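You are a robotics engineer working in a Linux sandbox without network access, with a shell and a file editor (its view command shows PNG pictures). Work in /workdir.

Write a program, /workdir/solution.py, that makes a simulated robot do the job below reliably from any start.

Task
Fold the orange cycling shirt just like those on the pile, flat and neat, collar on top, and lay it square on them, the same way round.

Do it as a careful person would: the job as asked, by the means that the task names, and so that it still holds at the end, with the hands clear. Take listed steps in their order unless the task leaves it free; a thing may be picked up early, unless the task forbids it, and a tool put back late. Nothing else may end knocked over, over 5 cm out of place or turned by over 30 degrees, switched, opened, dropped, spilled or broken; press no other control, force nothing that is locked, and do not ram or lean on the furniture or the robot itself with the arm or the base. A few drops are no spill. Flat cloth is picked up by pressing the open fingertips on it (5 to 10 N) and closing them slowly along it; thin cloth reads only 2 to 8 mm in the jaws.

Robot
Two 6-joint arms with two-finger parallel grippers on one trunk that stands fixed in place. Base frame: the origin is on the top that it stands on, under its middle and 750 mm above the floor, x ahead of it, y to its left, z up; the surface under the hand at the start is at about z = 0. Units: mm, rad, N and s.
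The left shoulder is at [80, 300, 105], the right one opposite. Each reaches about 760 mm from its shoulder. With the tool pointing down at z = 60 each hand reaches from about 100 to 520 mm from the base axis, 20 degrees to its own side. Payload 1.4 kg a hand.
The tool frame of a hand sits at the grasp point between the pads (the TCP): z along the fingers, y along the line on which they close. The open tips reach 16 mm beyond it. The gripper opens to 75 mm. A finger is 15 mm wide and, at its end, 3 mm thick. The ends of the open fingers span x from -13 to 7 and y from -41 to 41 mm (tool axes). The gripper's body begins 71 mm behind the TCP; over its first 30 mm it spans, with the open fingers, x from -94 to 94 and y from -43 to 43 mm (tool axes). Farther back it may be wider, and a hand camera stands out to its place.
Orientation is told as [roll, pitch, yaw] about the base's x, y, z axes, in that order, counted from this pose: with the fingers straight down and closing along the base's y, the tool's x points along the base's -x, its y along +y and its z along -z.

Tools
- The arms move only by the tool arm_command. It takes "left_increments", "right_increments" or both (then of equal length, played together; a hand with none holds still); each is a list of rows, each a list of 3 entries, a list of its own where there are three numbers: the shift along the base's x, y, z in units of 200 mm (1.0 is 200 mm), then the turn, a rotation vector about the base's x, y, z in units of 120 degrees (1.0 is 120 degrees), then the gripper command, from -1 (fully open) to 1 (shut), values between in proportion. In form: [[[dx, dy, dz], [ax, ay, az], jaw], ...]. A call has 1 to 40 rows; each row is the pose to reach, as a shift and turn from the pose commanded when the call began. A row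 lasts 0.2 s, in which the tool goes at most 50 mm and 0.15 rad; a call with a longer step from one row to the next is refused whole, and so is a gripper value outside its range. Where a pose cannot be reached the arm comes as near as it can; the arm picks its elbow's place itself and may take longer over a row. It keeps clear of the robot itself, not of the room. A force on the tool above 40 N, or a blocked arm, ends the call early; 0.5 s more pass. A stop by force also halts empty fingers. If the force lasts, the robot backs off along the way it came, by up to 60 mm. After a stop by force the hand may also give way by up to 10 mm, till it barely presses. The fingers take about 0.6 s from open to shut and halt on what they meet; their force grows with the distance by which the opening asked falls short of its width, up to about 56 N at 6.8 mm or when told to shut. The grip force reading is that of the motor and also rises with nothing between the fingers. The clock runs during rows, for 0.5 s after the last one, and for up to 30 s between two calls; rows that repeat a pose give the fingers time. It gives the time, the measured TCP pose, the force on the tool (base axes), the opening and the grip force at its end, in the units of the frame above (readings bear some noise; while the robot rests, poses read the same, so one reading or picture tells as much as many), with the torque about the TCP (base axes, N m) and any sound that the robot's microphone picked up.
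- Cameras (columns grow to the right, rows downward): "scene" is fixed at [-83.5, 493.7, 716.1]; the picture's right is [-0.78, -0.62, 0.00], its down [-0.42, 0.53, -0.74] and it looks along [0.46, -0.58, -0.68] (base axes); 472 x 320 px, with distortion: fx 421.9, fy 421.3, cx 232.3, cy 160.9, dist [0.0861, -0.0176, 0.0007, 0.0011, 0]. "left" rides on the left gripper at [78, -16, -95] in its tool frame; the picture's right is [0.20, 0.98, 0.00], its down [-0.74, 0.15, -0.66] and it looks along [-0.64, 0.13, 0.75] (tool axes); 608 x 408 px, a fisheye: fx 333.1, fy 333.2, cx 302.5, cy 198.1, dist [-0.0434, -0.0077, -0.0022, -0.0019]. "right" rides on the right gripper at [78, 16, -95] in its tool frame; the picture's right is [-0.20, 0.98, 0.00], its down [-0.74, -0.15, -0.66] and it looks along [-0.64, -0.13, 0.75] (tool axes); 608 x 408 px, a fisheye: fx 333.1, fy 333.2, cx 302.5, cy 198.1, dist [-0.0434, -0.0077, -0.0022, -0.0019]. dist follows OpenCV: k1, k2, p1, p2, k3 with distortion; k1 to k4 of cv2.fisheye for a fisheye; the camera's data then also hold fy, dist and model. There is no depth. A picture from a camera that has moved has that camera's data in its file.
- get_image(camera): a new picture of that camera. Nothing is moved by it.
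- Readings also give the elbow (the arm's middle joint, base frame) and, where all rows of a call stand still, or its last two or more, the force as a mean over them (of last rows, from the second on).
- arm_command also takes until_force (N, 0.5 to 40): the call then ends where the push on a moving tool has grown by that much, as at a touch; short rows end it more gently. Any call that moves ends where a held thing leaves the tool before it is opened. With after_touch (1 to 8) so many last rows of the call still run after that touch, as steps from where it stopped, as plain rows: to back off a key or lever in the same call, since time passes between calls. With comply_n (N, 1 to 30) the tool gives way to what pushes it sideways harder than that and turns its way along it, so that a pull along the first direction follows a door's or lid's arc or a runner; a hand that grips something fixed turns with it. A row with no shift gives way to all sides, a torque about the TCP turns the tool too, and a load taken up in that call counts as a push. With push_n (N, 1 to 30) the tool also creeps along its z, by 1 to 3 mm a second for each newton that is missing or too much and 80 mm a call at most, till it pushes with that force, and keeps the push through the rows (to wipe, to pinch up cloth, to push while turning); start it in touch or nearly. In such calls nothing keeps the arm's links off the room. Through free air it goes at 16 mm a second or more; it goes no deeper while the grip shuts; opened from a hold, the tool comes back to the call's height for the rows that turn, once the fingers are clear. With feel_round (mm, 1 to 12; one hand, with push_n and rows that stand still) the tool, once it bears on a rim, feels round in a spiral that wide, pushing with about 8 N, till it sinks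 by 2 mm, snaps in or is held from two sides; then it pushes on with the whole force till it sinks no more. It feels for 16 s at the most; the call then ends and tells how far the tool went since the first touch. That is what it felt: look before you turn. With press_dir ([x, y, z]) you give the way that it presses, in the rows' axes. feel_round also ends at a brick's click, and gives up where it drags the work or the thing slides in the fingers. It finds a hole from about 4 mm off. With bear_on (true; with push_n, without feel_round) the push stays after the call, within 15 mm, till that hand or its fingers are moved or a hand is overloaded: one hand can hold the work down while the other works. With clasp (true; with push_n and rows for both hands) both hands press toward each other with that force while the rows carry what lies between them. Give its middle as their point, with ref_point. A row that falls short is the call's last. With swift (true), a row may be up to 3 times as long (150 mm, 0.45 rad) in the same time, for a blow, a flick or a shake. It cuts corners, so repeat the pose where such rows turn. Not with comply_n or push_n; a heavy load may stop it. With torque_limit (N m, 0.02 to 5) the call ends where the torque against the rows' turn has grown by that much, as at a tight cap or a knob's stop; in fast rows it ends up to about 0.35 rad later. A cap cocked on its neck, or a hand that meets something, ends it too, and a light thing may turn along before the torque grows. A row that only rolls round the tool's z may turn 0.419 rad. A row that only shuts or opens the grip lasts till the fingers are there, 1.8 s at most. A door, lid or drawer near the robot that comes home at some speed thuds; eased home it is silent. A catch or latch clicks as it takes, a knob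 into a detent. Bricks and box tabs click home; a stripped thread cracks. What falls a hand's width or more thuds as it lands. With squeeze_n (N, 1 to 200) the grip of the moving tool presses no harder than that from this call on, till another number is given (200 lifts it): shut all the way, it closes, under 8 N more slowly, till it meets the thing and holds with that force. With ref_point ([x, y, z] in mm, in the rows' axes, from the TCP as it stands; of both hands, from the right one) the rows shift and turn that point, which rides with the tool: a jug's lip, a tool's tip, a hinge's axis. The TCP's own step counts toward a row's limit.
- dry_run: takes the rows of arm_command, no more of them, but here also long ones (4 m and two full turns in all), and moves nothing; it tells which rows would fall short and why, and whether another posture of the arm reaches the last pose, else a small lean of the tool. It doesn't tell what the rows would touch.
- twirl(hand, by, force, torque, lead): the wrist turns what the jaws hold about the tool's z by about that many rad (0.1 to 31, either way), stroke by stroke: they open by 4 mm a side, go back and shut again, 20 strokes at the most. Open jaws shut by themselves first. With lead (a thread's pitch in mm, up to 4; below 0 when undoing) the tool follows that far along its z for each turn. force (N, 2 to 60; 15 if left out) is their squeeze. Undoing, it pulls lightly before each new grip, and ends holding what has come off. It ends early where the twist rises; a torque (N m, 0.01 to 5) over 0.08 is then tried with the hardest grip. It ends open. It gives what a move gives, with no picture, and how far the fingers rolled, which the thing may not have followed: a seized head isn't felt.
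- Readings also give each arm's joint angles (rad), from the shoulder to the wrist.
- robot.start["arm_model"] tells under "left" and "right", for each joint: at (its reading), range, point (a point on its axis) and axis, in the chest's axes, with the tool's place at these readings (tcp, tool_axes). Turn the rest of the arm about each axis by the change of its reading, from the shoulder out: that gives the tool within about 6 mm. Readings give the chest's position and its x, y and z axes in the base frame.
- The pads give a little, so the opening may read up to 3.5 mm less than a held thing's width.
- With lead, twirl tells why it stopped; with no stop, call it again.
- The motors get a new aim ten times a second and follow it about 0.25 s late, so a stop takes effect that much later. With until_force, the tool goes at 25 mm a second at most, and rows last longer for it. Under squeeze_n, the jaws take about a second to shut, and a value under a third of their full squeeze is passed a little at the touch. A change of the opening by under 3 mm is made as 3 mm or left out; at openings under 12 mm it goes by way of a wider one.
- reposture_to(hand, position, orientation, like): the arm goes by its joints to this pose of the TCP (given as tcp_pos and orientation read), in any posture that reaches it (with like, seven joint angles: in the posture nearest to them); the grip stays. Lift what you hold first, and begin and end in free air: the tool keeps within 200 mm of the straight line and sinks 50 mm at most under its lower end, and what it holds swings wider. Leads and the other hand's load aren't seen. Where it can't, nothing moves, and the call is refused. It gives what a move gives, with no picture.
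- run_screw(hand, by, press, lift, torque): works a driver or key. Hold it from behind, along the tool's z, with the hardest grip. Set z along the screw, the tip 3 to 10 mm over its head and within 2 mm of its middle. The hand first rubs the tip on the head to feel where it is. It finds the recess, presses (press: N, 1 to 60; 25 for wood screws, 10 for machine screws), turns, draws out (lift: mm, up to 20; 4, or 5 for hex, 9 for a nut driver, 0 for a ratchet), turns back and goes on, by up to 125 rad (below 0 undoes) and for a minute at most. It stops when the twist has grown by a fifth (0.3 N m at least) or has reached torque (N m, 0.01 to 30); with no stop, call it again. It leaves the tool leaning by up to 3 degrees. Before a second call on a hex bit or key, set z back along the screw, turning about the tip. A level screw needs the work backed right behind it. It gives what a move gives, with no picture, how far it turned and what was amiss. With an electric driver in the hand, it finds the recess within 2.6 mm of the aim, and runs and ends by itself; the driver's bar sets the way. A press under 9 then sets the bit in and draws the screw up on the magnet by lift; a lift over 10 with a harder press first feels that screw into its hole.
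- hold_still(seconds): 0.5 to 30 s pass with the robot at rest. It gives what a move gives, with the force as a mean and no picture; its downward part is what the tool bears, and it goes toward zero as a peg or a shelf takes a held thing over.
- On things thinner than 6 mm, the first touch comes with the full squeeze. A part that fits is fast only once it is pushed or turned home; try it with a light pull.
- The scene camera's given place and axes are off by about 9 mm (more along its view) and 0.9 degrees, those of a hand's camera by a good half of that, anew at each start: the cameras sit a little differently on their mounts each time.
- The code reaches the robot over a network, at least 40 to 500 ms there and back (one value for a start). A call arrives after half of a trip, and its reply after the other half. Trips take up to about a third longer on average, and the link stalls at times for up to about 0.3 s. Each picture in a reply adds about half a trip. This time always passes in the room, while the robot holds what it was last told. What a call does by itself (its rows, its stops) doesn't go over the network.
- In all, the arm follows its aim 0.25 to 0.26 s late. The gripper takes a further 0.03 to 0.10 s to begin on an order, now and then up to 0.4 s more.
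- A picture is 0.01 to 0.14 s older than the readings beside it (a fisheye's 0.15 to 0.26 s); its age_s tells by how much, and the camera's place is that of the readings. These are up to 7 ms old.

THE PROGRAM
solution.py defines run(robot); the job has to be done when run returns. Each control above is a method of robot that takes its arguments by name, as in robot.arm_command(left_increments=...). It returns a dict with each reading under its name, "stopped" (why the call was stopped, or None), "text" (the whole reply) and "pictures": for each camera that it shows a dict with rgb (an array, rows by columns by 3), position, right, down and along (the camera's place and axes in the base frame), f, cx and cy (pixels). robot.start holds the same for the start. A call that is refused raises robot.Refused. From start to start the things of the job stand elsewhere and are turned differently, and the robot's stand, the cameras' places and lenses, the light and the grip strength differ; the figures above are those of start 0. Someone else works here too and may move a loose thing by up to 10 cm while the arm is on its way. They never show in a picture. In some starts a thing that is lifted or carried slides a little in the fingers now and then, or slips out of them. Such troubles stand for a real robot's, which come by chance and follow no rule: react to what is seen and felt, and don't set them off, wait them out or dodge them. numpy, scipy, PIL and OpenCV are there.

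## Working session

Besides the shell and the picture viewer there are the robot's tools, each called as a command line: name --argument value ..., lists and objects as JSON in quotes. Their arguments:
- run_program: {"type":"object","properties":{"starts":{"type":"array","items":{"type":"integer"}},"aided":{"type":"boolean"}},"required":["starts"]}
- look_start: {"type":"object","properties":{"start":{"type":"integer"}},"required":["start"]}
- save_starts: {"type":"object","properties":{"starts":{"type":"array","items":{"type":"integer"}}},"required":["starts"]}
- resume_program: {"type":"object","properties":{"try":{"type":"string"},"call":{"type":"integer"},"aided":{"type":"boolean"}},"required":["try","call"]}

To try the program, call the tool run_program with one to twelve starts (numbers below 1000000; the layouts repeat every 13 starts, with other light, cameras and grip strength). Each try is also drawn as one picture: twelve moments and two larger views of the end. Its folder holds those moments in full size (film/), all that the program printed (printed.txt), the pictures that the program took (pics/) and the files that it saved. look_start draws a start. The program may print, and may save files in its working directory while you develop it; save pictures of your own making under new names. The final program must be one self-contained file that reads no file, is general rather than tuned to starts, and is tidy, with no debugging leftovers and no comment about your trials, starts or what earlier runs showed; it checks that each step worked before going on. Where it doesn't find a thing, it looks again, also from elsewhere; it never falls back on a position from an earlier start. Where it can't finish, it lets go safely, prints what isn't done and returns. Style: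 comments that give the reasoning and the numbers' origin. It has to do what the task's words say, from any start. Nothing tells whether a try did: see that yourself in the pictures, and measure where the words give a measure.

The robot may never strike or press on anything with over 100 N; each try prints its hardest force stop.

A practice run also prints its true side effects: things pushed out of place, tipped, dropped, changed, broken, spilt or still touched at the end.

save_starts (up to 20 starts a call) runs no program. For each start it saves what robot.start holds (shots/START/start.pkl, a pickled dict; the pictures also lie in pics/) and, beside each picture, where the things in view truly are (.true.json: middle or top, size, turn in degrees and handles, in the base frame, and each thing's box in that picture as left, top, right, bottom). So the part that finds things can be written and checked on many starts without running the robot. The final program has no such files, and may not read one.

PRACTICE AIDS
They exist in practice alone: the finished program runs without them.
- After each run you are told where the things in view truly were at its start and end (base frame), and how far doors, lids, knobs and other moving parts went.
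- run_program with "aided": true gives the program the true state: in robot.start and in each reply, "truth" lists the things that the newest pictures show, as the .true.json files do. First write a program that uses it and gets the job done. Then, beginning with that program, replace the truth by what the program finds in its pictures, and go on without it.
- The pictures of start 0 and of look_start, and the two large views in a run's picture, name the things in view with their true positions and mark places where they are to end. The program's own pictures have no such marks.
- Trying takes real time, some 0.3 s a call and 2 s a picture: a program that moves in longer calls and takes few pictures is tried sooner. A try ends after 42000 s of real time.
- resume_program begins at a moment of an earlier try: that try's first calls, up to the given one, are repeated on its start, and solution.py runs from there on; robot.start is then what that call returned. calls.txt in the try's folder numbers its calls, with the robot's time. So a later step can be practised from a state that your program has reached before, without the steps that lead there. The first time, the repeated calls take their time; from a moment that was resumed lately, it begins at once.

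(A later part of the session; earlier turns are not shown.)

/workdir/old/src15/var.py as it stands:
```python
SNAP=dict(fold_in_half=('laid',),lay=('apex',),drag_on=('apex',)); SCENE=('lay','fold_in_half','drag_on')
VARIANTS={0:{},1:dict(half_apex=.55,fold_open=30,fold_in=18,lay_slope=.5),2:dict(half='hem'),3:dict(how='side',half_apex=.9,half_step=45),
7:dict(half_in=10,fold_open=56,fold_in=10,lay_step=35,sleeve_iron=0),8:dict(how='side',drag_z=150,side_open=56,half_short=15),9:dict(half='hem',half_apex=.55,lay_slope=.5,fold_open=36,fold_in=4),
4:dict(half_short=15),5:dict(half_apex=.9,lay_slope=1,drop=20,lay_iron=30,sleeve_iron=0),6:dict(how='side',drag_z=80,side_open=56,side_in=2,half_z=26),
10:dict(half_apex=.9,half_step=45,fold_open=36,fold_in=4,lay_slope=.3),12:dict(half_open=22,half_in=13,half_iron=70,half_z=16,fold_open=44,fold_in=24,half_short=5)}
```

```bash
FOLD_TAKEN = 33     # the shirt's length that is in and beyond the jaws when they hold the fold
FOOT_SHIFT = -4     # the hanging shirt's foot is 4 mm left of its grips: the reaching left hand droops less


class Job:
    def __init__(self, robot):
        self.robot = robot
        left, right = self.arms = [Arm(robot, hand) for hand in HANDS]
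        left.other, right.other = right, left
        self.last = None        # the arm that last worked alone
        self.shirt = self.frame = self.outline = None   # the orange shirt's cut, its frame and its edge as last seen
        self.packet = self.pile = self.table = None
        self.home = None        # where the pile stood, once it has been pushed
        self.doubted = False

    # ------------------------------------------------------------ choosing arms

    def alone(self, arm):
        arm.other.park()
        self.last = arm
        return arm

    def one_hand(self, choices, level=1, flipping=0):
        """The way of the arm that goes through one of these lists of goals with least strain."""
        plans = [plan({arm: goals}, level, flipping) for arm in self.arms for goals in choices
                 if max(arm.reach(goal[0][:2]) for goal in goals) < 700]
        ways, cost = min(plans, key=lambda p: p[1] - 3 * (self.last in p[0]), default=(None, np.inf))
        if cost > 60:
            raise Trouble("neither hand reaches the place")
        note("plan", ways, cost)
        self.alone(*ways)
        return ways

    def two_hands(self, goals):
        """Both arms' ways through two lists of goals side by side, the left one first."""
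        ways, cost = plan(dict(zip(self.arms, goals)))
        note("plan", ways, cost)
        if cost > 75:
            raise Trouble("the two hands do not reach the place together")
        return ways

    def strain(self, u, origins, angles, far, near=220):
        """By how many mm two hands side by side, at this u in each of these frames, are outside the zone
        where they hardly need to lean: not too far, nor too near their own bases, the other arm's base or
        the mast, and with the right arm not swung outward."""
        grips = np.moveaxis(placed([(u, 70), (u, -70)], origins, angles), 1, 0)
        x, y = (grips[1] - self.arms[1].base).T
        excess = [-y - 0.1 * x]
        for arm, grip in zip(self.arms, grips):
            excess += [arm.reach(grip) - far, near - arm.reach(grip), near - 30 - arm.other.reach(grip),
                       near - 50 - np.hypot(*grip.T)]
        return np.linalg.norm(np.maximum(excess, 0), axis=0)

    def nearest_reach(self, points):
        return np.min([arm.reach(points) for arm in self.arms], axis=0)

    # ------------------------------------------------------------ looking

    def look(self, region, side=0):
        arm = min(self.arms, key=lambda arm: arm.reach(region.mean(0)) - 120 * (arm is self.last))
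        return self.alone(arm).look(region, side)

    def other_side(self):
        """The side to which the last hand's wrist is not rolled, for a view from elsewhere."""
        return -np.sign(self.last.posture()[5])

    def find_shirt(self, hint):
        """A view of the flat shirt and its rough frame, from over the hint or else from elsewhere."""
        for middle in [hint] + [(350, y) for y in (0, -280, 280)]:
            view = self.look(ring(middle, 250))
            points = view.flat_outline()
            if len(points) > 200:
                frame, misfit = find_flat_shirt(points)
                note("found", len(points), float(misfit))
                if misfit < 25:
                    return view, frame
        raise Trouble("the orange shirt was not found")

    def survey(self):
        """Measures the flat shirt, and by it the arms' errors, then the pile and the table."""
        views = [View(self.robot.start["pictures"][arm.hand], arm) for arm in self.arms]
        seen = np.vstack([view.flat_outline() for view in views])
        hint = np.clip(np.median(seen, axis=0), [330, -260], [430, 260]) if len(seen) else (350, 0)
        for _ in range(3):
            view, frame = self.find_shirt(hint)
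            views.append(view)
            outline = frame.world(along_line(Shirt().outline, 60))
            # Three views for each arm, with the wrist rolled to either side and as it is in a pinch,
            # tell the joints' errors apart.
            for arm in (view.arm, view.arm.other):
                self.alone(arm)
                if arm is not view.arm:
                    views.append(arm.look(outline))
                side, middle = self.other_side(), frame.world([200, 0]) - arm.base
                out = np.clip((np.linalg.norm(middle) - 420) / 400, 0, 0.6)
                arm.travel(np.array([-arm.side * bearing(middle), 0.1 + out, 1.5 - out, 1.43, np.pi / 2, 0]))
                views += [arm.picture(), arm.look(outline, side)]
            self.frame, self.shirt, misfit = calibrate(views, frame)
            note("calibrated", self, misfit)
            if misfit < 2:
                break
            # The views disagree, as they do if someone has moved the shirt in between.
            views = []
            for arm in self.arms:
                arm.offsets, arm.mount = np.zeros((2, 6))
        else:
            raise Trouble("the orange shirt does not lie flat and still")
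        self.find_pile(views)
        self.table = Table(views, self.pile)
        note("table", self)

    def find_pile(self, views):
        """Looks where the views hint at a pile, then all over the table, and adds its views to them."""
        places, tried = [(300, y) for y in (0, 250, -250, 480, -480)] + [(500, y) for y in (200, -200)], []
        least = 2 * Packet.THICKNESS
        for _ in range(10):
            hints = [np.median(view.on_plane(rays, 30), axis=0) for view in views[::-1] if view.shut
                     for rays, _ in pile_edges(view) if len(rays) > 100]
            fresh = [np.array(p, float) for p in hints + places if p[0] > 120 and self.nearest_reach(p) < 560
                     and all(np.linalg.norm(p - old) > 60 for old in tried)]
            if not fresh:
                break
            tried.append(fresh[0])
            views.append(self.look(ring(fresh[0], 190)))
            first = see_pile(views[-1], least)
            if not first:
                continue
            views.append(self.last.look(ring(first.frame.origin, 170), self.other_side()))
            second = see_pile(views[-1], least)
            self.pile = second and see_pile(views[-1], pile_height(views[-2:], (first, second), self.shirt))
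            if self.pile:
                for arm in self.arms:
                    arm.pile = self.pile
                note("pile", self)
                return
        raise Trouble("the pile of folded shirts was not found")

    def watch_pile(self):
        """Brings the pile's frame up to date, if need be by a wider view and one from elsewhere."""
        side = 0
        for radius in (170, 280, 280):
            view = self.look(ring(self.pile.frame.origin, radius), side)
            seen = see_pile(view, self.pile.height)
            # Nobody turns it round, so one that seems to be is partly covered.
            if seen and abs(self.pile.frame.seen(seen.frame)[1]) < np.pi / 2:
                self.pile.frame = seen.frame
                note("pile", self, view)
                return
            side = self.other_side()
        raise Trouble("the pile is no longer to be seen")

    def see_shirt(self, region, z):
        """Finds the whole outline of the orange cloth, if need be by a wider view from elsewhere."""
        side, middle = 0, region.mean(0)
        region = region - middle
        for wider in (1, 1.2, 1.6):
            view = self.look(middle + wider * region, side)
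            edge = view.shirt_edge()
            if edge is not None:
                rays, own, _ = edge
                self.outline = view.on_plane(rays[own], z)
                if own.mean() > 0.8 or wider > 1.5:
                    return view
                middle = (self.outline.min(0) + self.outline.max(0)) / 2
            side = self.other_side()
        raise Trouble("the orange shirt is no longer to be seen")

    def watch_shirt(self, folded):
        """Brings the shirt's frame up to date by the edges that stay in place when these sides are
        folded: the collar, the middle of the hem and any other side."""
        half, length = self.shirt.half, self.shirt.length
        across = [0] + [side * (150 if side in folded else 260) for side in (1, -1)]
        view = self.see_shirt(self.frame.world([(u, v) for u in (-30, 120, 280, length + 20) for v in across]), 4)
        marks = [along_line(np.vstack([half[3::-1], half[1:4] * [1, -1]]), 3),
                 along_line([(length, -60), (length, 60)], 6)]
        marks += [along_line(half[4:] * [1, side], 25) for side in (1, -1) if side not in folded]
        self.frame = follow(self.frame, np.vstack(marks), self.outline, view)
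        note("watch", self, view)

    def watch_packet(self):
        """Measures the folded shirt anew. Its edge lies 9 mm over what it rests on."""
        view = self.see_shirt(ring(self.packet.frame.origin, 170), self.packet.height + 9)
        self.packet = refit_packet(self.outline, self.packet)
        note("packet", self, view)
        return view

    def check_packet(self):
        self.watch_packet()
        if max(abs(self.packet.length - self.pile.length), abs(self.packet.width - self.pile.width)) > 60:
            raise Trouble("the shirt has not the shape of a folded one")

    # ------------------------------------------------------------ pinching and sliding

    def take(self, ways, opening, expected, z, shares):
        """Pinches the cloth at the start of the ways, or else leaves it and says so. Each hand first
        makes up for what its camera and its readings show it to be off, and by these shares of that
        in the next steps."""
        grips = step_of(ways, 0)
        hover(grips, opening)
        seen = [displacement(arm, expected, z) for arm in grips]
        # Someone may have moved the cloth. If a fresh look has just confirmed its place, that counts.
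        self.doubted = all(shift is None for shift in seen) and not self.doubted
        if self.doubted:
            rise(ways)
            return False
        shifts = np.array([(0 if shift is None else shift) + limit((arm.tip(q)[0] - arm.tip()[0])[:2], 10)
                           for shift, (arm, q) in zip(seen, grips.items())])
        grips = shifted(grips, flat(shifts), True)
        for arm, q in grips.items():
            ways[arm][0] = q
        for i, share in enumerate(shares, 1):
            amend(ways, i, share * shifts)
        move(through(shifted(grips, [0, 0, 32], True)), 30)
        if pinch(grips, opening):
            return True
        move(through(shifted(grips, [0, 0, 12])), 14)
        let_go(ways, opening=opening)
        return False

    def slide(self, paths, z, jaw_angles):
        """Slides the cloth with two wide-open fingertips pressed on it, through the frames of one of
        these paths and with the jaws at one of these angles to them."""
        ways = self.one_hand([[aim_at(f.origin, z, f.angle + angle) for f in path]
                              for path in paths for angle in jaw_angles], len(paths[0]))
        (arm, way), = ways.items()
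        hover({arm: way[0]}, 74)
        higher = set_down({arm: way[0]})
        steps = [shifted({arm: q}, higher, True) for q in way]
        move(through(*(pressing(step, SLIDE_FORCE) for step in steps[:1] + steps)), 16, touching=True)
        note("laid", arm)
        # The soft wrist trails its aim; making up for that at the end brings the load to its goal.
        (tip, tool), (wanted, wanted_tool) = arm.tip(), arm.tip(steps[-1][arm])
        goal = (wanted + at(limit((wanted - tip)[:2], 25), 0), 2 * bearing(wanted_tool[:, 1]) - bearing(tool[:, 1]),
                wanted_tool[:, 2])
        move(through(pressing(solve({arm: goal}, steps[-1], True)[0], SLIDE_FORCE)), 10, touching=True)
        here = {arm: arm.posture()}
        move(through(pressing(here, SLIDE_FORCE / 2), shifted(here, [0, 0, 25]), shifted(here, [0, 0, 110])), 30)

    # ------------------------------------------------------------ folding the sides

    def fold_sleeve(self, side, along):
        """Pinches a sleeve, so far along from its cuff's middle, and swings it and the shirt's side
        over the back."""
        f, cuff = self.frame, self.shirt.cuff * [1, side]
        inward = -side * normal(unit(cuff[1] - cuff[0]))
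        crease = np.array([(0, side * (self.pile.width / 2 + CREASE_AT_SHOULDER)),
                           (self.shirt.length, side * (self.pile.width / 2 + CREASE_AT_HEM))])
        held = cuff.mean(0) + 20 * inward + along * unit(cuff[1] - cuff[0])
        # The pinch gathers 22 mm of cloth, so the hand stops that short of its grip's mirror image.
        back = mirror(held + inward, *crease) - mirror(held, *crease)
        target = mirror(held, *crease) + 22 * back
        heading = f.angle + bearing(inward)
        # A low, quick arc that bows toward the hem throws the side over instead of lifting the body.
        goals = arc(f.world(held), f.world(target), (heading, heading + wrap(bearing(-back) - bearing(inward))),
                    0.58 * np.linalg.norm(target - held) / 2, 14, (0.15, 0.4, 0.65, 0.88), 15 * f.axes[0])
        ways = self.one_hand([[aim_at(f.world(held), 2, heading)] + goals])
        if (self.take(ways, 30, f.world(along_line(self.shirt.outline, 1)), 4, (1, 0.5))
                and carry(ways, 125, 1, -1, True) and carry(ways, 20, len(goals))):
            note("laid", *ways)
            let_go(ways, -15 * back @ f.axes, 24, 20)

    def fold_sides(self):
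        folded = []
        for side in (1, -1):
            for along in (0, 0, 14, -14):
                self.fold_sleeve(side, along)
                self.watch_shirt(folded + [side])
                # Even the unfolded body, without its sleeve, would reach 75 mm beyond the pile's edge.
                if (side * self.frame.local(self.outline)[:, 1]).max() < self.pile.width / 2 + 50:
                    break
                self.watch_shirt(folded)
            else:
                raise Trouble("a sleeve could not be folded in")
            folded.append(side)

    # ------------------------------------------------------------ folding the hem

    def hem_strain(self, origins, angles):
        """`strain` for folding a strip whose collar lies so, and how far the hands then best draw it
        away from the robot between pinching its hem and folding. Held cloth lets them lean more."""
        hem, pulls = self.shirt.length - HEM_DEPTH, np.arange(10, 111, 10)
        later = [self.strain(hem + pull, origins, angles, 590) + 0.05 * pull
                 + self.strain(pull + HEM_SHORT - 20 - HEM_IRON, origins, angles, 540, 190) for pull in pulls]
        askew = sum(np.abs(jaw_turn(arm, placed([(hem, arm.side * 70)], origins, angles)[:, 0], angles))
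                    for arm in self.arms)
        return (self.strain(hem, origins, angles, 510) + 25 * askew + np.min(later, axis=0),
                pulls[np.argmin(later, axis=0)])

    def walk_strip(self):
        """Takes a step toward a free place where both hands reach both ends of the strip, if that is
        worth it, and says so. Slid by its middle the strip would buckle, so it is swung and drawn by
        one end at a time, about the place where the table's friction lets it turn of itself."""
        length = self.shirt.length
        corners = box(length + 10, self.pile.width + 8) + [length / 2 - 8, 0]
        edge = along_line(np.vstack([corners, corners[:1]]), 45)
        kinds = np.array([(press, pivot, np.sign(press - pivot) * far, by) for press, pivot in ((120, 350), (310, 78))
                          for far in range(0, 161, 20) for by in np.radians(np.arange(-45, 46, 5))])

        def outcomes(frame):
            fine = self.nearest_reach(frame.world(kinds[:, :1] * [1, 0])) < 490
            for share in (0.35, 0.7, 1):
                ends, turns = walked(frame, kinds, share)
                points = placed(edge, ends, turns)
                fine &= (self.table.margin(points).min(1) > 0) & (self.pile.distance(points).min(1) > 25)
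                # The mast and the arms' bases are about 35 mm in radius.
                fine &= np.minimum(self.nearest_reach(points), np.linalg.norm(points, axis=-1)).min(1) > 55
            return ends, turns, np.where(fine, 28 + 0.04 * np.abs(kinds[:, 2]) + 20 * np.abs(kinds[:, 3]), np.inf)

        def cost(origins, angles):
            room = self.pile.distance(placed(edge, origins, angles)).min(1)
            return self.hem_strain(origins, angles)[0] + np.maximum(50 - room, 0)

        kind = best_move(self.frame, kinds, outcomes, cost)
        if kind is None:
            return False
        path = [Frame(*(x[0] for x in walked(self.frame, kind[None], share))) for share in np.linspace(0, 1, 5)]
        note("goal", kind * [1, 1, 1, 57.3], path[-1].origin, float(np.degrees(path[-1].angle)))
        self.slide([[frame.moved([kind[0], 0]) for frame in path]], 4, (0, 0.5, -0.5, np.pi / 2))
        self.frame = path[-1]
        return True

    def hem_goals(self):
        """The hands' goals for the half fold, the collar's frame and how far it gets drawn along. A
        slide may leave the strip bent, so each end is measured for itself."""
        u, length = self.frame.local(self.outline)[:, 0], self.shirt.length
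        collar = square_up(self.outline[u < 0.55 * length], self.frame)
        collar = collar.moved([end_at(collar.local(self.outline), 0, -1), 0])
        hem = square_up(self.outline[u > 0.55 * length], self.frame.moved([length - 20, 0]))
        local = hem.local(self.outline)
        half = max(width_of(local[u > 0.55 * length]) / 2 - 19, HALF_SPAN)
        pull = self.hem_strain(*only(collar))[1][0]
        slack = 5       # of the pull goes into straightening the strip
        grips = [hem.world([end_at(local, arm.side * half, 1) - HEM_DEPTH, arm.side * half]) for arm in self.arms]
        note("strip", collar.origin, float(np.degrees(collar.angle)), *collar.seen(hem), float(half), pull)
        goals = []
        for arm, grip in zip(self.arms, grips):
            askew = float(jaw_turn(arm, grip, hem.angle))
            # Closing along the strip, the inner finger has itself drawn it on by half the opening.
            own = hem.local(grip)[0] - hem.local(grips)[:, 0].mean() + 15 * (1 - np.cos(askew))
            drawn, target = collar.world([(collar.local(grips)[:, 0].mean() + own + pull, arm.side * half),
                                          (pull - slack + HEM_SHORT, arm.side * half)])
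            # Turning the flap over mirrors a pinch that is askew.
            headings = collar.angle + askew, collar.angle - askew
            goals.append([aim_at(grip, 2, hem.angle + askew), aim_at(drawn - (pull - 3) * collar.axes[0], 24, headings[0]),
                          aim_at(drawn, 22, headings[0]),
                          *arc(drawn, target, headings, length / 4, 18, (0.1, 0.3, 0.55, 0.8, 0.93))])
        return goals, collar, pull - slack

    def fold_in_half(self):
        """Pinches the hem by its corners, draws the strip straight and lays the hem on the shoulders.
        Tells whether it got so far."""
        goals, collar, drawn = self.hem_goals()
        ways, outline = self.two_hands(goals), collar.local(self.outline)
        if not (self.take(ways, 30, self.outline, 4, (1, 1, 1, 0.7, 0.4)) and carry(ways, 20, 1, 3)):
            return False
        self.frame = collar = collar.moved([drawn, 0])
        if not carry(ways, 35, 3, 7):
            return False
        note("apex", *ways)
        # Just short of the shoulders, the hands look where those have got to.
        frames = trailed(self.arms, collar, outline[outline[:, 0] < 150])
        if frames:
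            for i in (7, 8):
                tips = [arm.tip(ways[arm][i])[0][:2] for arm in self.arms]
                amend(ways, i, [f.world(collar.local(tip)) - tip for f, tip in zip(frames, tips)])
            collar = frames[0]
        if not carry(ways, 20, 7):
            return False
        note("laid", *ways)
        let_go(ways, -15 * collar.axes[0], 18, HEM_IRON)
        self.packet = Packet(collar.moved([self.shirt.length / 4, 0]), self.pile.length, self.pile.width)
        return True

    def fold_hem(self):
        for _ in range(4):
            if not self.walk_strip():
                break
            self.watch_shirt((1, -1))
        for _ in range(4):
            if self.fold_in_half():
                return self.check_packet()
            self.watch_shirt((1, -1))
        raise Trouble("the hem could not be pinched")

    # ------------------------------------------------------------ moving the pile

    def lay_strain(self, origins, angles):
        """`strain` over a pile that stands so, from where the hands let go to where they come down."""
        half = self.pile.length / 2
        return self.strain(half - 25, origins, angles, 505) + self.strain(-half - 20, origins, angles, 500, 205)

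    def pile_in_reach(self):
        """Leaning makes up for this much strain, which is better than to disturb the pile."""
        note("laystrain", self.lay_strain(*only(self.pile.frame)))
        return self.lay_strain(*only(self.pile.frame))[0] < 110

    def best_push(self, cost, shirt):
        """The push that best brings the pile toward a place that `cost` finds good, on the table and
        clear of the shirt if one is given, or None if the pile is best left alone."""
        pile = self.pile
        kinds = np.array(list(itertools.product(np.arange(4) * np.pi / 2, np.r_[30:120:15, 120:400:30],
                                                np.arange(-3, 4) / 1000)))

        def outcomes(frame):
            fine = np.ones(len(kinds), bool)
            for share, gap in ((0, 30), (0.5, 0), (1, 0)):
                ends, turns, tips = pushed(pile, frame, kinds, share, gap)
                corners = placed(box(pile.length, pile.width), ends, turns)
                fine &= (self.nearest_reach(tips) > 210) & (self.nearest_reach(tips) < 540)
                fine &= self.table.margin(corners).min(1) > (0 if share else -10)
                if shirt:
                    fine &= (shirt.distance(corners).min(1) > 25) & (shirt.distance(ends) > pile.width / 2 + 25)
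                    fine &= shirt.distance(tips) > 60
            return ends, turns, np.where(fine, 8 + 0.04 * kinds[:, 1] + 1500 * np.abs(kinds[:, 2]), np.inf)

        return best_move(pile.frame, kinds, outcomes, cost)

    def push_pile(self, kind):
        """Pushes the pile by its lowest shirt's edge. The fingertips must stay under the bulge of that
        edge and yet off the table, whose height reads up to 8 mm differently from place to place. So
        the push goes in legs of 150 mm at most, and each begins by feeling for the table."""
        pile, legs = self.pile, int(np.ceil(kind[1] / 150))
        goals, frames = [], []
        for leg, (part, gap) in itertools.product(range(legs), ((0, 30), (0, 12), (0.5, 0), (1, 0))):
            (end,), (angle,), (tip,) = pushed(pile, pile.frame, kind[None], (leg + part) / legs, gap)
            ahead = toward(angle + kind[0])
            goals.append(aim_at(tip, 0, bearing(ahead) - np.pi / 2, 0.4 * ahead))
            frames.append(Frame(end, angle))
        note("goal", kind * [2 / np.pi, 1, 1000], end, float(np.degrees(wrap(angle))))
        # The fingers' edge on the camera's side is the steep one; the other would shove the upper shirts.
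        ways = self.one_hand([goals], len(goals), 40)
        (arm, way), = ways.items()
        hover(shifted(step_of(ways, 0), [0, 0, 25]), 74)
        for i, (q, frame) in enumerate(zip(way, frames)):
            step = {arm: q}
            if i % 4 == 0:
                move(through(pressing(shifted(step, set_down(step), True), 6)), 16, touching=True)
                lift = height = np.clip(arm.lowest(), -10, 12) + Packet.THICKNESS / 4
                # Joint friction leaves a rising hand some 9 mm under its aim.
                move(through(shifted(step, [0, 0, height + 12], True)), 16)
                continue
            pile.frame = frame
            raised = shifted(step, [0, 0, lift + arm.tip(q)[0][2] - arm.lowest(q)], True)
            if move(through(raised), 18, touching=True) or np.linalg.norm((arm.tip()[0] - arm.tip(q)[0])[:2]) > 25:
                break
            note("pushing", float(height), float(arm.lowest()), float(lift))
            lift += np.clip(0.7 * (height - arm.lowest()), -4, 4)
        back = shifted({arm: arm.posture()}, at(-25 * toward(pile.frame.angle + kind[0]), 8))
        move(through(back, shifted(back, [0, 0, 110])), 30)

    def draw_pile_near(self):
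        """Brings the pile within both hands' reach, if it is not."""
        for _ in range(5):
            self.watch_pile()
            kind = None if self.pile_in_reach() else self.best_push(self.lay_strain, self.packet)
            if kind is None:
                return
            self.home = self.home or self.pile.frame
            self.push_pile(kind)
        raise Trouble("the pile could not be brought within reach")

    def put_pile_back(self):
        """Pushes the pile home to within half of the 50 mm allowed, a degree counting as 1.5 mm. With
        the shirt on top, it is followed by that."""
        def away(origins, angles):
            return np.linalg.norm(origins - self.home.origin, axis=1) + 90 * np.abs(wrap(angles - self.home.angle))

        if not self.home:
            return
        stacked, under = self.packet.height > 0, self.packet.frame.seen(self.pile.frame)
        over = self.pile.frame.seen(self.packet.frame)
        for _ in range(5):
            kind = None if away(*only(self.pile.frame))[0] < 26 else self.best_push(away, not stacked and self.packet)
            if kind is None:
                break
            self.push_pile(kind)
            if stacked:
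                self.packet.frame = self.pile.frame.moved(*over)
                self.watch_packet()
                self.pile.frame = self.packet.frame.moved(*under)
            else:
                self.watch_pile()
        shift, turned = self.home.seen(self.pile.frame)
        note("home", shift, turned)
        if np.linalg.norm(shift) > 50 or abs(turned) > np.radians(30):
            raise Trouble(f"the pile is {np.linalg.norm(shift):.0f} mm and {np.degrees(turned):.0f} degrees off its place")

    # ------------------------------------------------------------ stacking

    def turning_place(self):
        """A free place where the folded shirt, fold first to the robot, is in both hands' reach."""
        packet = self.packet
        # A far pile will be drawn to the middle, on its own side; the shirt makes room for that.
        pile = self.pile.frame if self.pile_in_reach() else Frame([330, 90 * np.sign(self.pile.frame.origin[1])], 0)
        x, y, angles = (g.ravel() for g in np.meshgrid(np.arange(250, 480, 10), np.arange(-300, 301, 10),
                                                       np.radians(np.arange(-30, 41, 5))))
        origins, radius = np.c_[x, y], np.hypot(packet.length, packet.width) / 2
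        room = np.minimum(self.table.margin(origins) + 10, self.pile.distance(origins, pile) - 20)
        cost = (self.strain(-packet.length / 2, origins, angles, 450, 250) + 5 * np.maximum(radius - room, 0)
                + 0.1 * np.linalg.norm(origins - packet.frame.origin, axis=1) + 30 * np.abs(wrap(angles - pile.angle)))
        note("goal", origins[np.argmin(cost)], float(np.degrees(angles[np.argmin(cost)])), float(cost.min()))
        return Frame(origins[np.argmin(cost)], angles[np.argmin(cost)] + np.pi)

    def turn_round(self):
        """Turns the folded shirt fold first to the robot. Hanging from there and laid down away from
        the robot, it comes to lie the other side up, as the pile's shirts do."""
        self.watch_pile()
        goal = self.turning_place()
        for _ in range(3):
            start = self.packet.frame
            least = start.seen(goal)[1]
            # It gets to its place first, so as to have room for the rest of the turn.
            self.slide([[start.between(goal, min(1, 1.5 * s), swing * s) for s in np.linspace(0, 1, 7)]
                        for swing in (least, least - 2 * np.pi * np.sign(least)) if abs(swing) < 3.9],
                       6, (np.pi / 2, np.pi / 4, -np.pi / 4, 0))
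            self.packet.frame = goal
            self.check_packet()
            shift, turned = goal.seen(self.packet.frame)
            if np.linalg.norm(shift) < 50 and abs(turned) < 0.5:
                return
        raise Trouble("the folded shirt does not slide with the hand")

    def lay_goals(self):
        """The hands' goals from the fold's corners to their place on the pile: the grip, three upward,
        three across, one down in front of the pile and six round its near edge."""
        packet, pile = self.packet, self.pile
        local = packet.frame.local(self.outline)
        across = local[local[:, 0] > local[:, 0].max() - 60, 1]
        middle, half = (across.max() + across.min()) / 2, max(np.ptp(across) / 2 - 26, HALF_SPAN)
        # With the jaws' middle 8 mm in from the fold, the outer fingertip stands on the table.
        corners = packet.frame.world([(end_at(local, v, 1) - 8, v) for v in (middle + half, middle - half)])
        fold = Frame(corners.mean(0), bearing(corners[0] - corners[1]) - np.pi / 2)
        facing = np.sign(np.cos(fold.angle - pile.frame.angle))
        swing = wrap(pile.frame.angle - fold.angle + (facing < 0) * np.pi)
        hang, edge = packet.length - FOLD_TAKEN, np.array([-pile.length / 2 - 4, pile.height])
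        top, front, lifted = pile.height + hang + 28, edge[0] - 20, fold.moved([-0.3 * hang, 0])
        # The fold rises toward the collar, so that the rest is peeled off the table and not dragged.
        steps = [(fold.between(lifted, s**1.5, 0), packet.height + 20 + (top - packet.height - 20) * s)
                 for s in (0.15, 0.55, 1)]
        steps += [(lifted.between(pile.frame.moved([front, FOOT_SHIFT]), s, swing * s), top) for s in (0.33, 0.67, 1)]
        # Let down on its foot, the shirt would crumple. So it hangs 85 mm down the pile's side and is
        # drawn up over the edge, which keeps it taut and smooths it.
        near, last = hang - 85, np.array([packet.length / 2 - FOLD_TAKEN, pile.height + 12]) - edge
        steps.append((Frame(pile.frame.world([front, FOOT_SHIFT]), fold.angle + swing), pile.height + near))
        for s in (0.25, 0.45, 0.65, 0.8, 0.92, 1):
            angle, radius = s * np.arctan2(*last), near + (np.linalg.norm(last) - near) * s**1.5
            u, z = edge + radius * np.array([np.sin(angle), np.cos(angle)])
            steps.append((Frame(pile.frame.world([u, FOOT_SHIFT * (1 - s / 2)]), fold.angle + swing), z))
        # The hands lean apart and draw the fold 4 mm taut. In the pinch they also lean so that the outer
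        # fingertip is lower, by the 6 mm that the pressed packet is thick.
        tilt = 6 / FOLD_OPENING
        return [[aim_at(fold.world([0, side * half]), packet.height + 2, fold.angle, [-tilt, -0.25 * side] @ fold.axes)]
                + [aim_at(f.world([0, side * (half + 2)]), z, f.angle, -0.25 * side * f.axes[1]) for f, z in steps]
                for side in (facing, -facing)]

    def pile_has_moved(self, views):
        """Whether a view shows the pile's edge well outside where it was. The shirt hides much of it,
        and from close by the edge of a pile that was left alone is good to 20 mm only."""
        pile, misses = self.pile, []
        for view in views:
            edges = [view.on_plane(rays, pile.height - Packet.THICKNESS / 2) for rays, _ in pile_edges(view) if len(rays) > 50]
            misses.append(min((np.percentile(pile.distance(edge), 90) for edge in edges), default=0))
        note("bare", np.array(misses))
        return max(misses) > 32

    def lay(self):
        """Lifts the folded shirt by the corners of its fold and lays it on the pile, or else leaves it
        where it was. Tells which."""
        packet = self.packet
        ways = self.two_hands(self.lay_goals())
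        if not (self.take(ways, FOLD_OPENING, self.outline, packet.height + 9, (1, 1, 0.5))
                and carry(ways, 28, 1, 4) and carry(ways, 22, 4, 7)):
            return False
        if self.pile_has_moved([arm.picture() for arm in self.arms]):
            put_back(ways, 6)
            return False
        if not carry(ways, 18, 7):
            return False
        note("laid", *ways)
        let_go(ways, 16 * self.pile.frame.axes[0], 34, 16)
        self.packet = Packet(self.pile.frame, packet.length, packet.width, self.pile.height)
        return True

    def overhang(self):
        """By how much the shirt's edges miss the pile's at the most. The pile's outline, which rounds
        off, is 5 mm inside its full size."""
        pile, local = self.pile, self.pile.frame.local(self.outline)
        ends = [way * end_at(local, v, way) - pile.length / 2 - 5 for way in (-1, 1) for v in (-50, 50)]
        sides = [way * end_at(local[:, ::-1], u, way) - pile.width / 2 - 5 for way in (-1, 1) for u in (-70, 0, 80)]
        note("misfit", np.round(ends), np.round(sides), *self.pile.frame.seen(self.packet.frame))
        return np.abs(ends + sides).max()

    def stack(self):
        for _ in range(4):
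            self.draw_pile_near()
            self.check_packet()
            if self.lay():
                break
        else:
            raise Trouble("the folded shirt could not be lifted")
        self.watch_packet()
        if abs(self.pile.frame.seen(self.packet.frame)[1]) > np.pi / 4:
            raise Trouble("the shirt lies on the pile the wrong way round")
        # The task allows 25 mm. Taken up by its fold once more, the shirt hangs straight again.
        if self.overhang() > RELAY:
            self.lay()
            self.watch_packet()
        if self.overhang() > 25:
            raise Trouble(f"the shirt's edge is {self.overhang():.0f} mm off the pile's")

    def free_hands(self):
        """Lets down whatever a hand still holds and lifts the hands from the table."""
        for arm in self.arms:
            if holding(self.arms):
                let_down(self.arms)
            elif holding([arm]) or arm.tip()[0][2] < 90:
                let_down([arm])

    def park(self):
        for arm in self.arms:
            arm.park()


RELAY = 23


def attempt(steps):
    """Runs these steps in turn; if one fails, says what is left undone and why."""
    for i, (_, step) in enumerate(steps):
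        try:
            step()
        except Exception as trouble:    # whatever it is, the hands must still be got clear
            note("trouble")
            print(f"Not done: {', '.join(name for name, _ in steps[i:])} ({trouble}).")
            return


def run(robot):
    job = Job(robot)
    attempt([("finding the shirt and the pile", job.survey), ("folding the sides", job.fold_sides),
             ("folding the hem up", job.fold_hem), ("turning the shirt round", job.turn_round),
             ("laying it square on the pile", job.stack)])
    for step in (("letting go", job.free_hands), ("putting the pile back", job.put_pile_back),
                 ("parking the arms", job.park)):
        attempt([step])
E
python3 - <<'E'
p='/workdir/dev/hooks.py'; s=open(p).read()
s=s.replace("r(job.shirt.corner), r(a[1], 2), [r(np.degrees(x.offsets), 1) for x in job.arms])","r(job.shirt.half[-1]), r(a[1], 2), [r(np.degrees(x.offsets), 1) for x in job.arms]); _variant(job.frame.origin)")
s=s.replace("r(np.degrees(job.frame.angle), 1), r(a[2], 2)); _keep","r(np.degrees(job.frame.angle), 1)); _keep")
a=s.index("_run = run")
s=s[:a]+'''def _variant(neck):
    key = int(np.argmin(np.linalg.norm(np.array(NECKS) - neck[:2], axis=1)))
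    globals().update(VARIANTS.get(key, {})); _log('VARIANT', key, VARIANTS.get(key))
_run = run
def run(robot):
    try: _run(robot)
    except Exception: _log(_tb.format_exc()); print(_tb.format_exc()[-120:])
    _log('real', round(_time.time() - _S['t0']))
'''
s=s.replace("_S = dict(n=0","_S = dict(n=0")
open(p,'w').write(s)
E
cat > dev/var.py <<'E'
NECKS=[[78.0, 8.0], [94.0, 34.0], [71.0, 1.0], [94.0, 2.0], [301.0, -393.0], [268.0, -405.0], [293.0, -365.0], [75.0, -7.0], [82.0, -34.0], [86.0, 65.0], [290.0, -404.0], [273.0, -378.0], [291.0, -401.0]]
SNAP=dict(); SCENE=()
_r=dict(RELAY=0)
VARIANTS={1:_r, 9:_r, 5:_r, 11:_r}
E
sh build.sh && sh dev/fk.sh 0 4 9 11 2>&1 | cut -c1-600; grep -h "BARE\|MISFIT\|Trace\|Error\|NOTCH\|APART\|HOME\|VARIANT" /tmp/fk_0/log.txt /tmp/fk_4/log.txt /tmp/fk_9/log.txt /tmp/fk_11/log.txt
```

```text
start 0 sim 248 cpu 29.7 l1.9 l18.3 STEPS 9.88 9.88 STRIP [77.08  8.82] -5.2 [ 4.1503e+02 -9.0000e-02] -0.0 81.42 80 lr15.4 TRAILED [78, 122] 200 [-0.01 -0.82  0.01 -0.07  0.07 -0.39 -0.23] LAYSTRAIN [482.43] GOAL [ 400 -160] 0.0 32.74 r0.0 LAYSTRAIN [484.05] STEPS 484.05 26.6 GOAL [  3. 390.   2.] [305.21  75.71] 17.75 l16.1 LAYSTRAIN [0.] lr16.5 STEPS 449.96 27.67 GOAL [  1. 390.  -2.] [334.95 455.3 ] -26.85 l17.9
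start 4 sim 211 cpu 33.2 r0.0 r3.1 STEPS 306.72 128.57 GOAL [310.  78.   0.  15.] [ 312.64 -402.72] 65.7 r0.0 STEPS 221.88 83.32 GOAL [120. 350. -20. -35.] [ 141.41 -276.56] 30.56 r0.0 STEPS 41.34 41.34 STRIP [ 138.75 -276.8 ] 30.6 [ 4.1479e+02 -1.2000e-01] -0.0 81.36 90 lr11.6 TRAILED [134, 73] 207 [-0.63  1.85 -0.01 -0.23  0.7  -0.19 -0.09] LAYSTRAIN [47.21] GOAL [ 380 -110] 30.0 15.44 r0.0 LAYSTRAIN [47.13] lr15.6
start 9 sim 286 cpu 31.2 l8.9 l0.0 STEPS 8.57 8.57 STRIP [83.15 68.57] -3.81 [4.1589e+02 3.3000e-01] 0.0 81.63 90 lr17.4 TRAILED [80, 124] 204 [-1.18 -1.23  0.01 -0.24  0.34 -0.02 -0.47] LAYSTRAIN [382.16] GOAL [ 400 -160] 0.0 37.44 r0.0 LAYSTRAIN [381.71] STEPS 381.71 24.53 GOAL [  3. 360.   0.] [294.27  51.35] -4.88 l16.2 LAYSTRAIN [3.46] lr19.7 lr18.7 STEPS 358.76 24.01 GOAL [  1. 360.   0.] [324.22 411.41] -4.84 l16.2
start 11 sim 246 cpu 30.2 r0.0 r0.0 STEPS 351.71 135.54 GOAL [310.  78.   0.  25.] [ 296.39 -395.08] 63.83 r0.0 STEPS 203.92 98.71 GOAL [120. 350.   0. -30.] [ 159.54 -274.93] 33.74 r0.0 STEPS 59.58 59.58 STRIP [ 158.03 -274.48] 33.81 [ 4.1526e+02 -1.2000e-01] -0.0 81.54 80 lr25.0 TRAILED [134, 66] 200 [-2.21  1.78 -0.    2.77  0.67  2.45 -0.06] LAYSTRAIN [21.02] GOAL [ 380 -110] 30.0 13.91 r0.0 LAYSTRAIN [22.06] lr15.4 lr37.8
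VARIANT 0 None
APART 28.38 3
NOTCH 15.08 -0.01
NOTCH 14.64 0.13
NOTCH 14.66 0.07
BARE [0. 0.]
NOTCH 15.04 0.0
MISFIT [-1. -1. -0. -0.] [ 3. -1. -6.  3. -1. -6.] [ 0.77 -0.07] 0.0
MISFIT [-1. -1. -0. -0.] [ 3. -1. -6.  3. -1. -6.] [ 0.77 -0.07] 0.0
NOTCH 14.69 0.06
HOME [-0.68  0.74] 0.0
VARIANT 4 None
NOTCH 14.4 0.04
NOTCH 14.67 -0.11
NOTCH 14.86 0.01
BARE [7.59 2.25]
APART 27.8 3
NOTCH 14.78 0.07
MISFIT [ 3.  2. -0. -0.] [ 4. -1. -5.  5.  0. -4.] [-0.93  0.39] 0.0
MISFIT [ 3.  2. -0. -0.] [ 4. -1. -5.  5.  0. -4.] [-0.93  0.39] 0.0
VARIANT 9 {'RELAY': 0}
APART 27.19 3
NOTCH 15.26 0.06
NOTCH 15.01 -0.1
NOTCH 14.53 -0.09
BARE [0.   0.39]
NOTCH 15.08 0.02
MISFIT [1. 0. 1. 1.] [ 4. -0. -5.  5.  1. -4.] [0.76 0.6 ] 0.0
BARE [0 0]
APART 1.97 3
APART 9.37 2
APART 26.05 1
NOTCH 15.08 0.02
MISFIT [1. 0. 1. 1.] [ 4. -0. -5.  5.  1. -4.] [0.76 0.6 ] 0.0
NOTCH 15.03 0.03
HOME [-1.22  1.75] 0.0
VARIANT 11 {'RELAY': 0}
APART 25.5 3
APART 17.53 3
APART 23.37 2
NOTCH 14.09 0.05
NOTCH 14.94 0.11
NOTCH 14.67 0.11
BARE [8.73 1.58]
APART 23.26 3
APART 28.68 2
NOTCH 15.2 0.12
MISFIT [1. 0. 1. 1.] [ 4. -1. -5.  5.  1. -4.] [0.34 0.68] 0.0
APART 28.67 3
BARE [0 0]
NOTCH 15.2 0.12
MISFIT [1. 0. 1. 1.] [ 4. -1. -5.  5.  1. -4.] [0.34 0.68] 0.0
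```

```bash
cd /workdir && ls && wc -l src/*.py dev/hooks.py dev/var.py solution.py && cat build.sh && cat dev/var.py && cat dev/hooks.py
```

```text
build.sh
dev
log.txt
old
pics
runs
shots
solution.py
src
start0
views.pkl
   475 src/a_base.py
   242 src/b_see.py
   111 src/c_pile.py
   877 src/d_job.py
    84 dev/hooks.py
     4 dev/var.py
  1793 solution.py
  3586 total
cat src/a_base.py src/b_see.py src/c_pile.py src/d_job.py dev/hooks.py dev/var.py > solution.py
NECKS=[[78.0, 8.0], [94.0, 34.0], [71.0, 1.0], [94.0, 2.0], [301.0, -393.0], [268.0, -405.0], [293.0, -365.0], [75.0, -7.0], [82.0, -34.0], [86.0, 65.0], [290.0, -404.0], [273.0, -378.0], [291.0, -401.0]]
SNAP=dict(); SCENE=()
_r=dict(RELAY=0)
VARIANTS={1:_r, 9:_r, 5:_r, 11:_r}


# ======================= development only =======================
import warnings; warnings.simplefilter('ignore')
import time as _time, pickle as _pickle, traceback as _tb
_S = dict(n=0, t0=_time.time(), views=[], job=None)
def _log(*a):
    with open('log.txt', 'a') as f: print(*a, file=f)
def _top(view, frame, z, ur, vr, res=1.0):
    U, V = np.meshgrid(np.arange(*ur, res), np.arange(*vr, res), indexing='ij')
    xy = frame.world(np.stack([U, V], -1)); c, A = view.pose()
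    uv = project(view.lens, (np.dstack([xy, np.full(U.shape, z)]) - c) @ A.T).astype(np.float32)
    im = cv2.remap(np.ascontiguousarray(view.rgb[:, :, ::-1]), uv[..., 0], uv[..., 1], cv2.INTER_CUBIC)
    for u in range(-200, 600, 50):
        for v in range(-300, 301, 50):
            cv2.circle(im, (int((v - vr[0]) / res), int((u - ur[0]) / res)), 1, (255, 0, 0) if u and v else (0, 160, 0), -1)
    return im
def _save(im, tag):
    _S['n'] += 1; cv2.imwrite(f"v{_S['n']:02d}_{tag}.jpg", im, [1, 93])
def _keep(tag, view, frame):
    _S['views'].append(dict(tag=tag, hand=view.arm.hand, lens=view.lens, pose=view.pose(), shut=view.shut, origin=frame.origin, angle=frame.angle))
    _pickle.dump(_S['views'], open('views.pkl', 'wb'))
_S['moves'] = []
def _detail(w):
    A, B = w
    for qa, qb in zip(w[A], w[B]):
        (pa, Ta), (pb, Tb) = A.tip(qa), B.tip(qb); v = unit(pa - pb); g0 = (np.zeros(3), 0, np.zeros(3))
        sa, sb = A.misfit(qa, g0, 0)[1], B.misfit(qb, g0, 0)[1]
        g = np.linalg.norm(sa[:, None] - sb, axis=-1) - A.RADII[:, None] - A.RADII
        d = lambda T: '%3.0f/%3.0f cam%4.1f' % (np.degrees(np.arcsin(T[:, 2] @ v)), np.degrees(np.arcsin(T[:2, 2] @ -normal(v))), T[:, 0] @ v)
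        _log('  PLANDETAIL', np.round(pa), np.round(pb), 'sep %.0f gap %.0f' % (np.linalg.norm(pa - pb), g.min()), np.unravel_index(g.argmin(), g.shape)[0], np.unravel_index(g.argmin(), g.shape)[1], d(Ta), d(Tb), np.round(qa, 1), np.round(qb, 1))
    return True
def note(what, *a):
    r = np.round; job = _S['job']
    if what in ('hover', 'shut', 'pinched', 'apex', 'laid'):
        if what == 'pinched': _log('GAP', job.stage, *[x.read('finger_gap') for x in a])
        if what in SNAP.get(job.stage, ()):
            for arm in a:
                v = arm.picture(); _keep(what, v, job.frame); _save(v.rgb[:, :, ::-1], job.stage + '_' + what + arm.hand[0])
            if what in ('apex', 'laid') and job.stage in SCENE: _save(job.robot.get_image(camera='scene')['pictures']['scene']['rgb'][:, :, ::-1], job.stage + '_' + what + 'S')
    elif what == 'moved':
        arm, rows, aim, o = a; tip, tool = arm.tip(); err = arm.read_pose()[0] - aim[0]; R = arm.reading
        _S['moves'].append(dict(hand=arm.hand, aim=aim, q=arm.posture() - arm.offsets, F=arm.read('wrist_force'), T=arm.read('wrist_torque'), o=o, text=R.get('text'), n=len(rows)))
        _pickle.dump(_S['moves'], open('moves.pkl', 'wb'))
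        _log(f" t={R['time']:.1f} {arm.hand[0]} n={len(rows)} tip {r(tip)} err {r(err)} lean {np.degrees(np.arccos(-tool[2,2])):.0f} hd {np.degrees(bearing(tool[:,1])):.0f} F {arm.read('wrist_force')} gap {arm.read('finger_gap')} q {r(arm.posture(),1)}", 'sw' if o else '', R['stopped'] or '', 'SHORT '+R['text'].split('arm can:')[1].split(chr(10))[0][:110] if 'arm can:' in R.get('text','') else '')
        if R['stopped'] and 'held thing' not in R['stopped']: print('stop', job.stage, R['stopped'][15:70])
    elif what == 'plan' and len(a[0]) == 2: _detail(a[0]); _log('PLAN lr', round(a[1], 1))
    elif what == 'plan':
        _log('PLAN', ''.join(x.hand[0] for x in a[0]), round(a[1], 1))
        for arm, way in a[0].items():
            for q in way: tip, T = arm.tip(q); _log('  PLANDETAIL', r(tip), 'reach %.0f lean %.0f hd %.0f' % (arm.reach(tip[:2]), np.degrees(np.arccos(-T[2, 2])), np.degrees(bearing(T[:, 1]))), r(q, 2))
    elif what == 'trouble': _log(_tb.format_exc())
    elif what == 'calibrated': _log('CAL', r(job.frame.origin), r(np.degrees(job.frame.angle), 1), r(job.shirt.half[-1]), r(a[1], 2), [r(np.degrees(x.offsets), 1) for x in job.arms]); _variant(job.frame.origin)
    elif what == 'pile': p = job.pile; _log('PILE', r(p.frame.origin), r(np.degrees(p.frame.angle), 1), r(p.length), r(p.width), p.height); a[1:] and _keep(what, a[1], p.frame)
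    elif what == 'table': _save(np.clip(job.table.margins*1.5+(job.table.margins>0)*60,0,255).astype(np.uint8)[::-1,::-1].repeat(2,0).repeat(2,1), 'table')
    elif what == 'watch':
        _log('WATCH', a[1].arm.hand, r(job.frame.origin), r(np.degrees(job.frame.angle), 1)); _keep(what, a[1], job.frame)
        _save(_top(a[1], job.frame, 6, (-50, 470), (-190, 190)), 'top')
    elif what == 'packet':
        p = job.packet; _log('PACKET', a[1].arm.hand, r(p.frame.origin), r(np.degrees(p.frame.angle), 1), r(p.length), r(p.width)); _keep(what, a[1], p.frame)
        if not p.height: _save(_top(a[1], p.frame, 12, (-160, 160), (-150, 150), .7), 'pack')
        else: _save(_top(a[1], job.pile.frame, 52, (-160, 160), (-150, 150), .7), 'final')
    elif what == 'final':
        _keep(what, a[1], job.pile.frame); _save(_top(a[1], job.pile.frame, 55, (-160, 160), (-150, 150), .7), 'final')
    else: _log(what.upper(), *[r(x, 2) if isinstance(x, (np.ndarray, float)) else x for x in a])
def _staged(name):
    fn = getattr(Job, name)
    def g(self, *a, **k):
        self.stage = name; _log('==', name); out = fn(self, *a, **k)
        if out is False: _log('FAILED', name)
        return out
    setattr(Job, name, g)
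for _n in ('survey', 'fold_sleeve', 'slide', 'fold_in_half', 'lay', 'push_pile'): _staged(_n)
_init = Job.__init__
def _init2(self, robot): _init(self, robot); _S['job'] = self
Job.__init__ = _init2
def _variant(neck):
    key = int(np.argmin(np.linalg.norm(np.array(NECKS) - neck[:2], axis=1)))
    globals().update(VARIANTS.get(key, {})); _log('VARIANT', key, VARIANTS.get(key))
_run = run
def run(robot):
    try: _run(robot)
    except Exception: _log(_tb.format_exc()); print(_tb.format_exc()[-120:])
    _log('real', round(_time.time() - _S['t0']))
```

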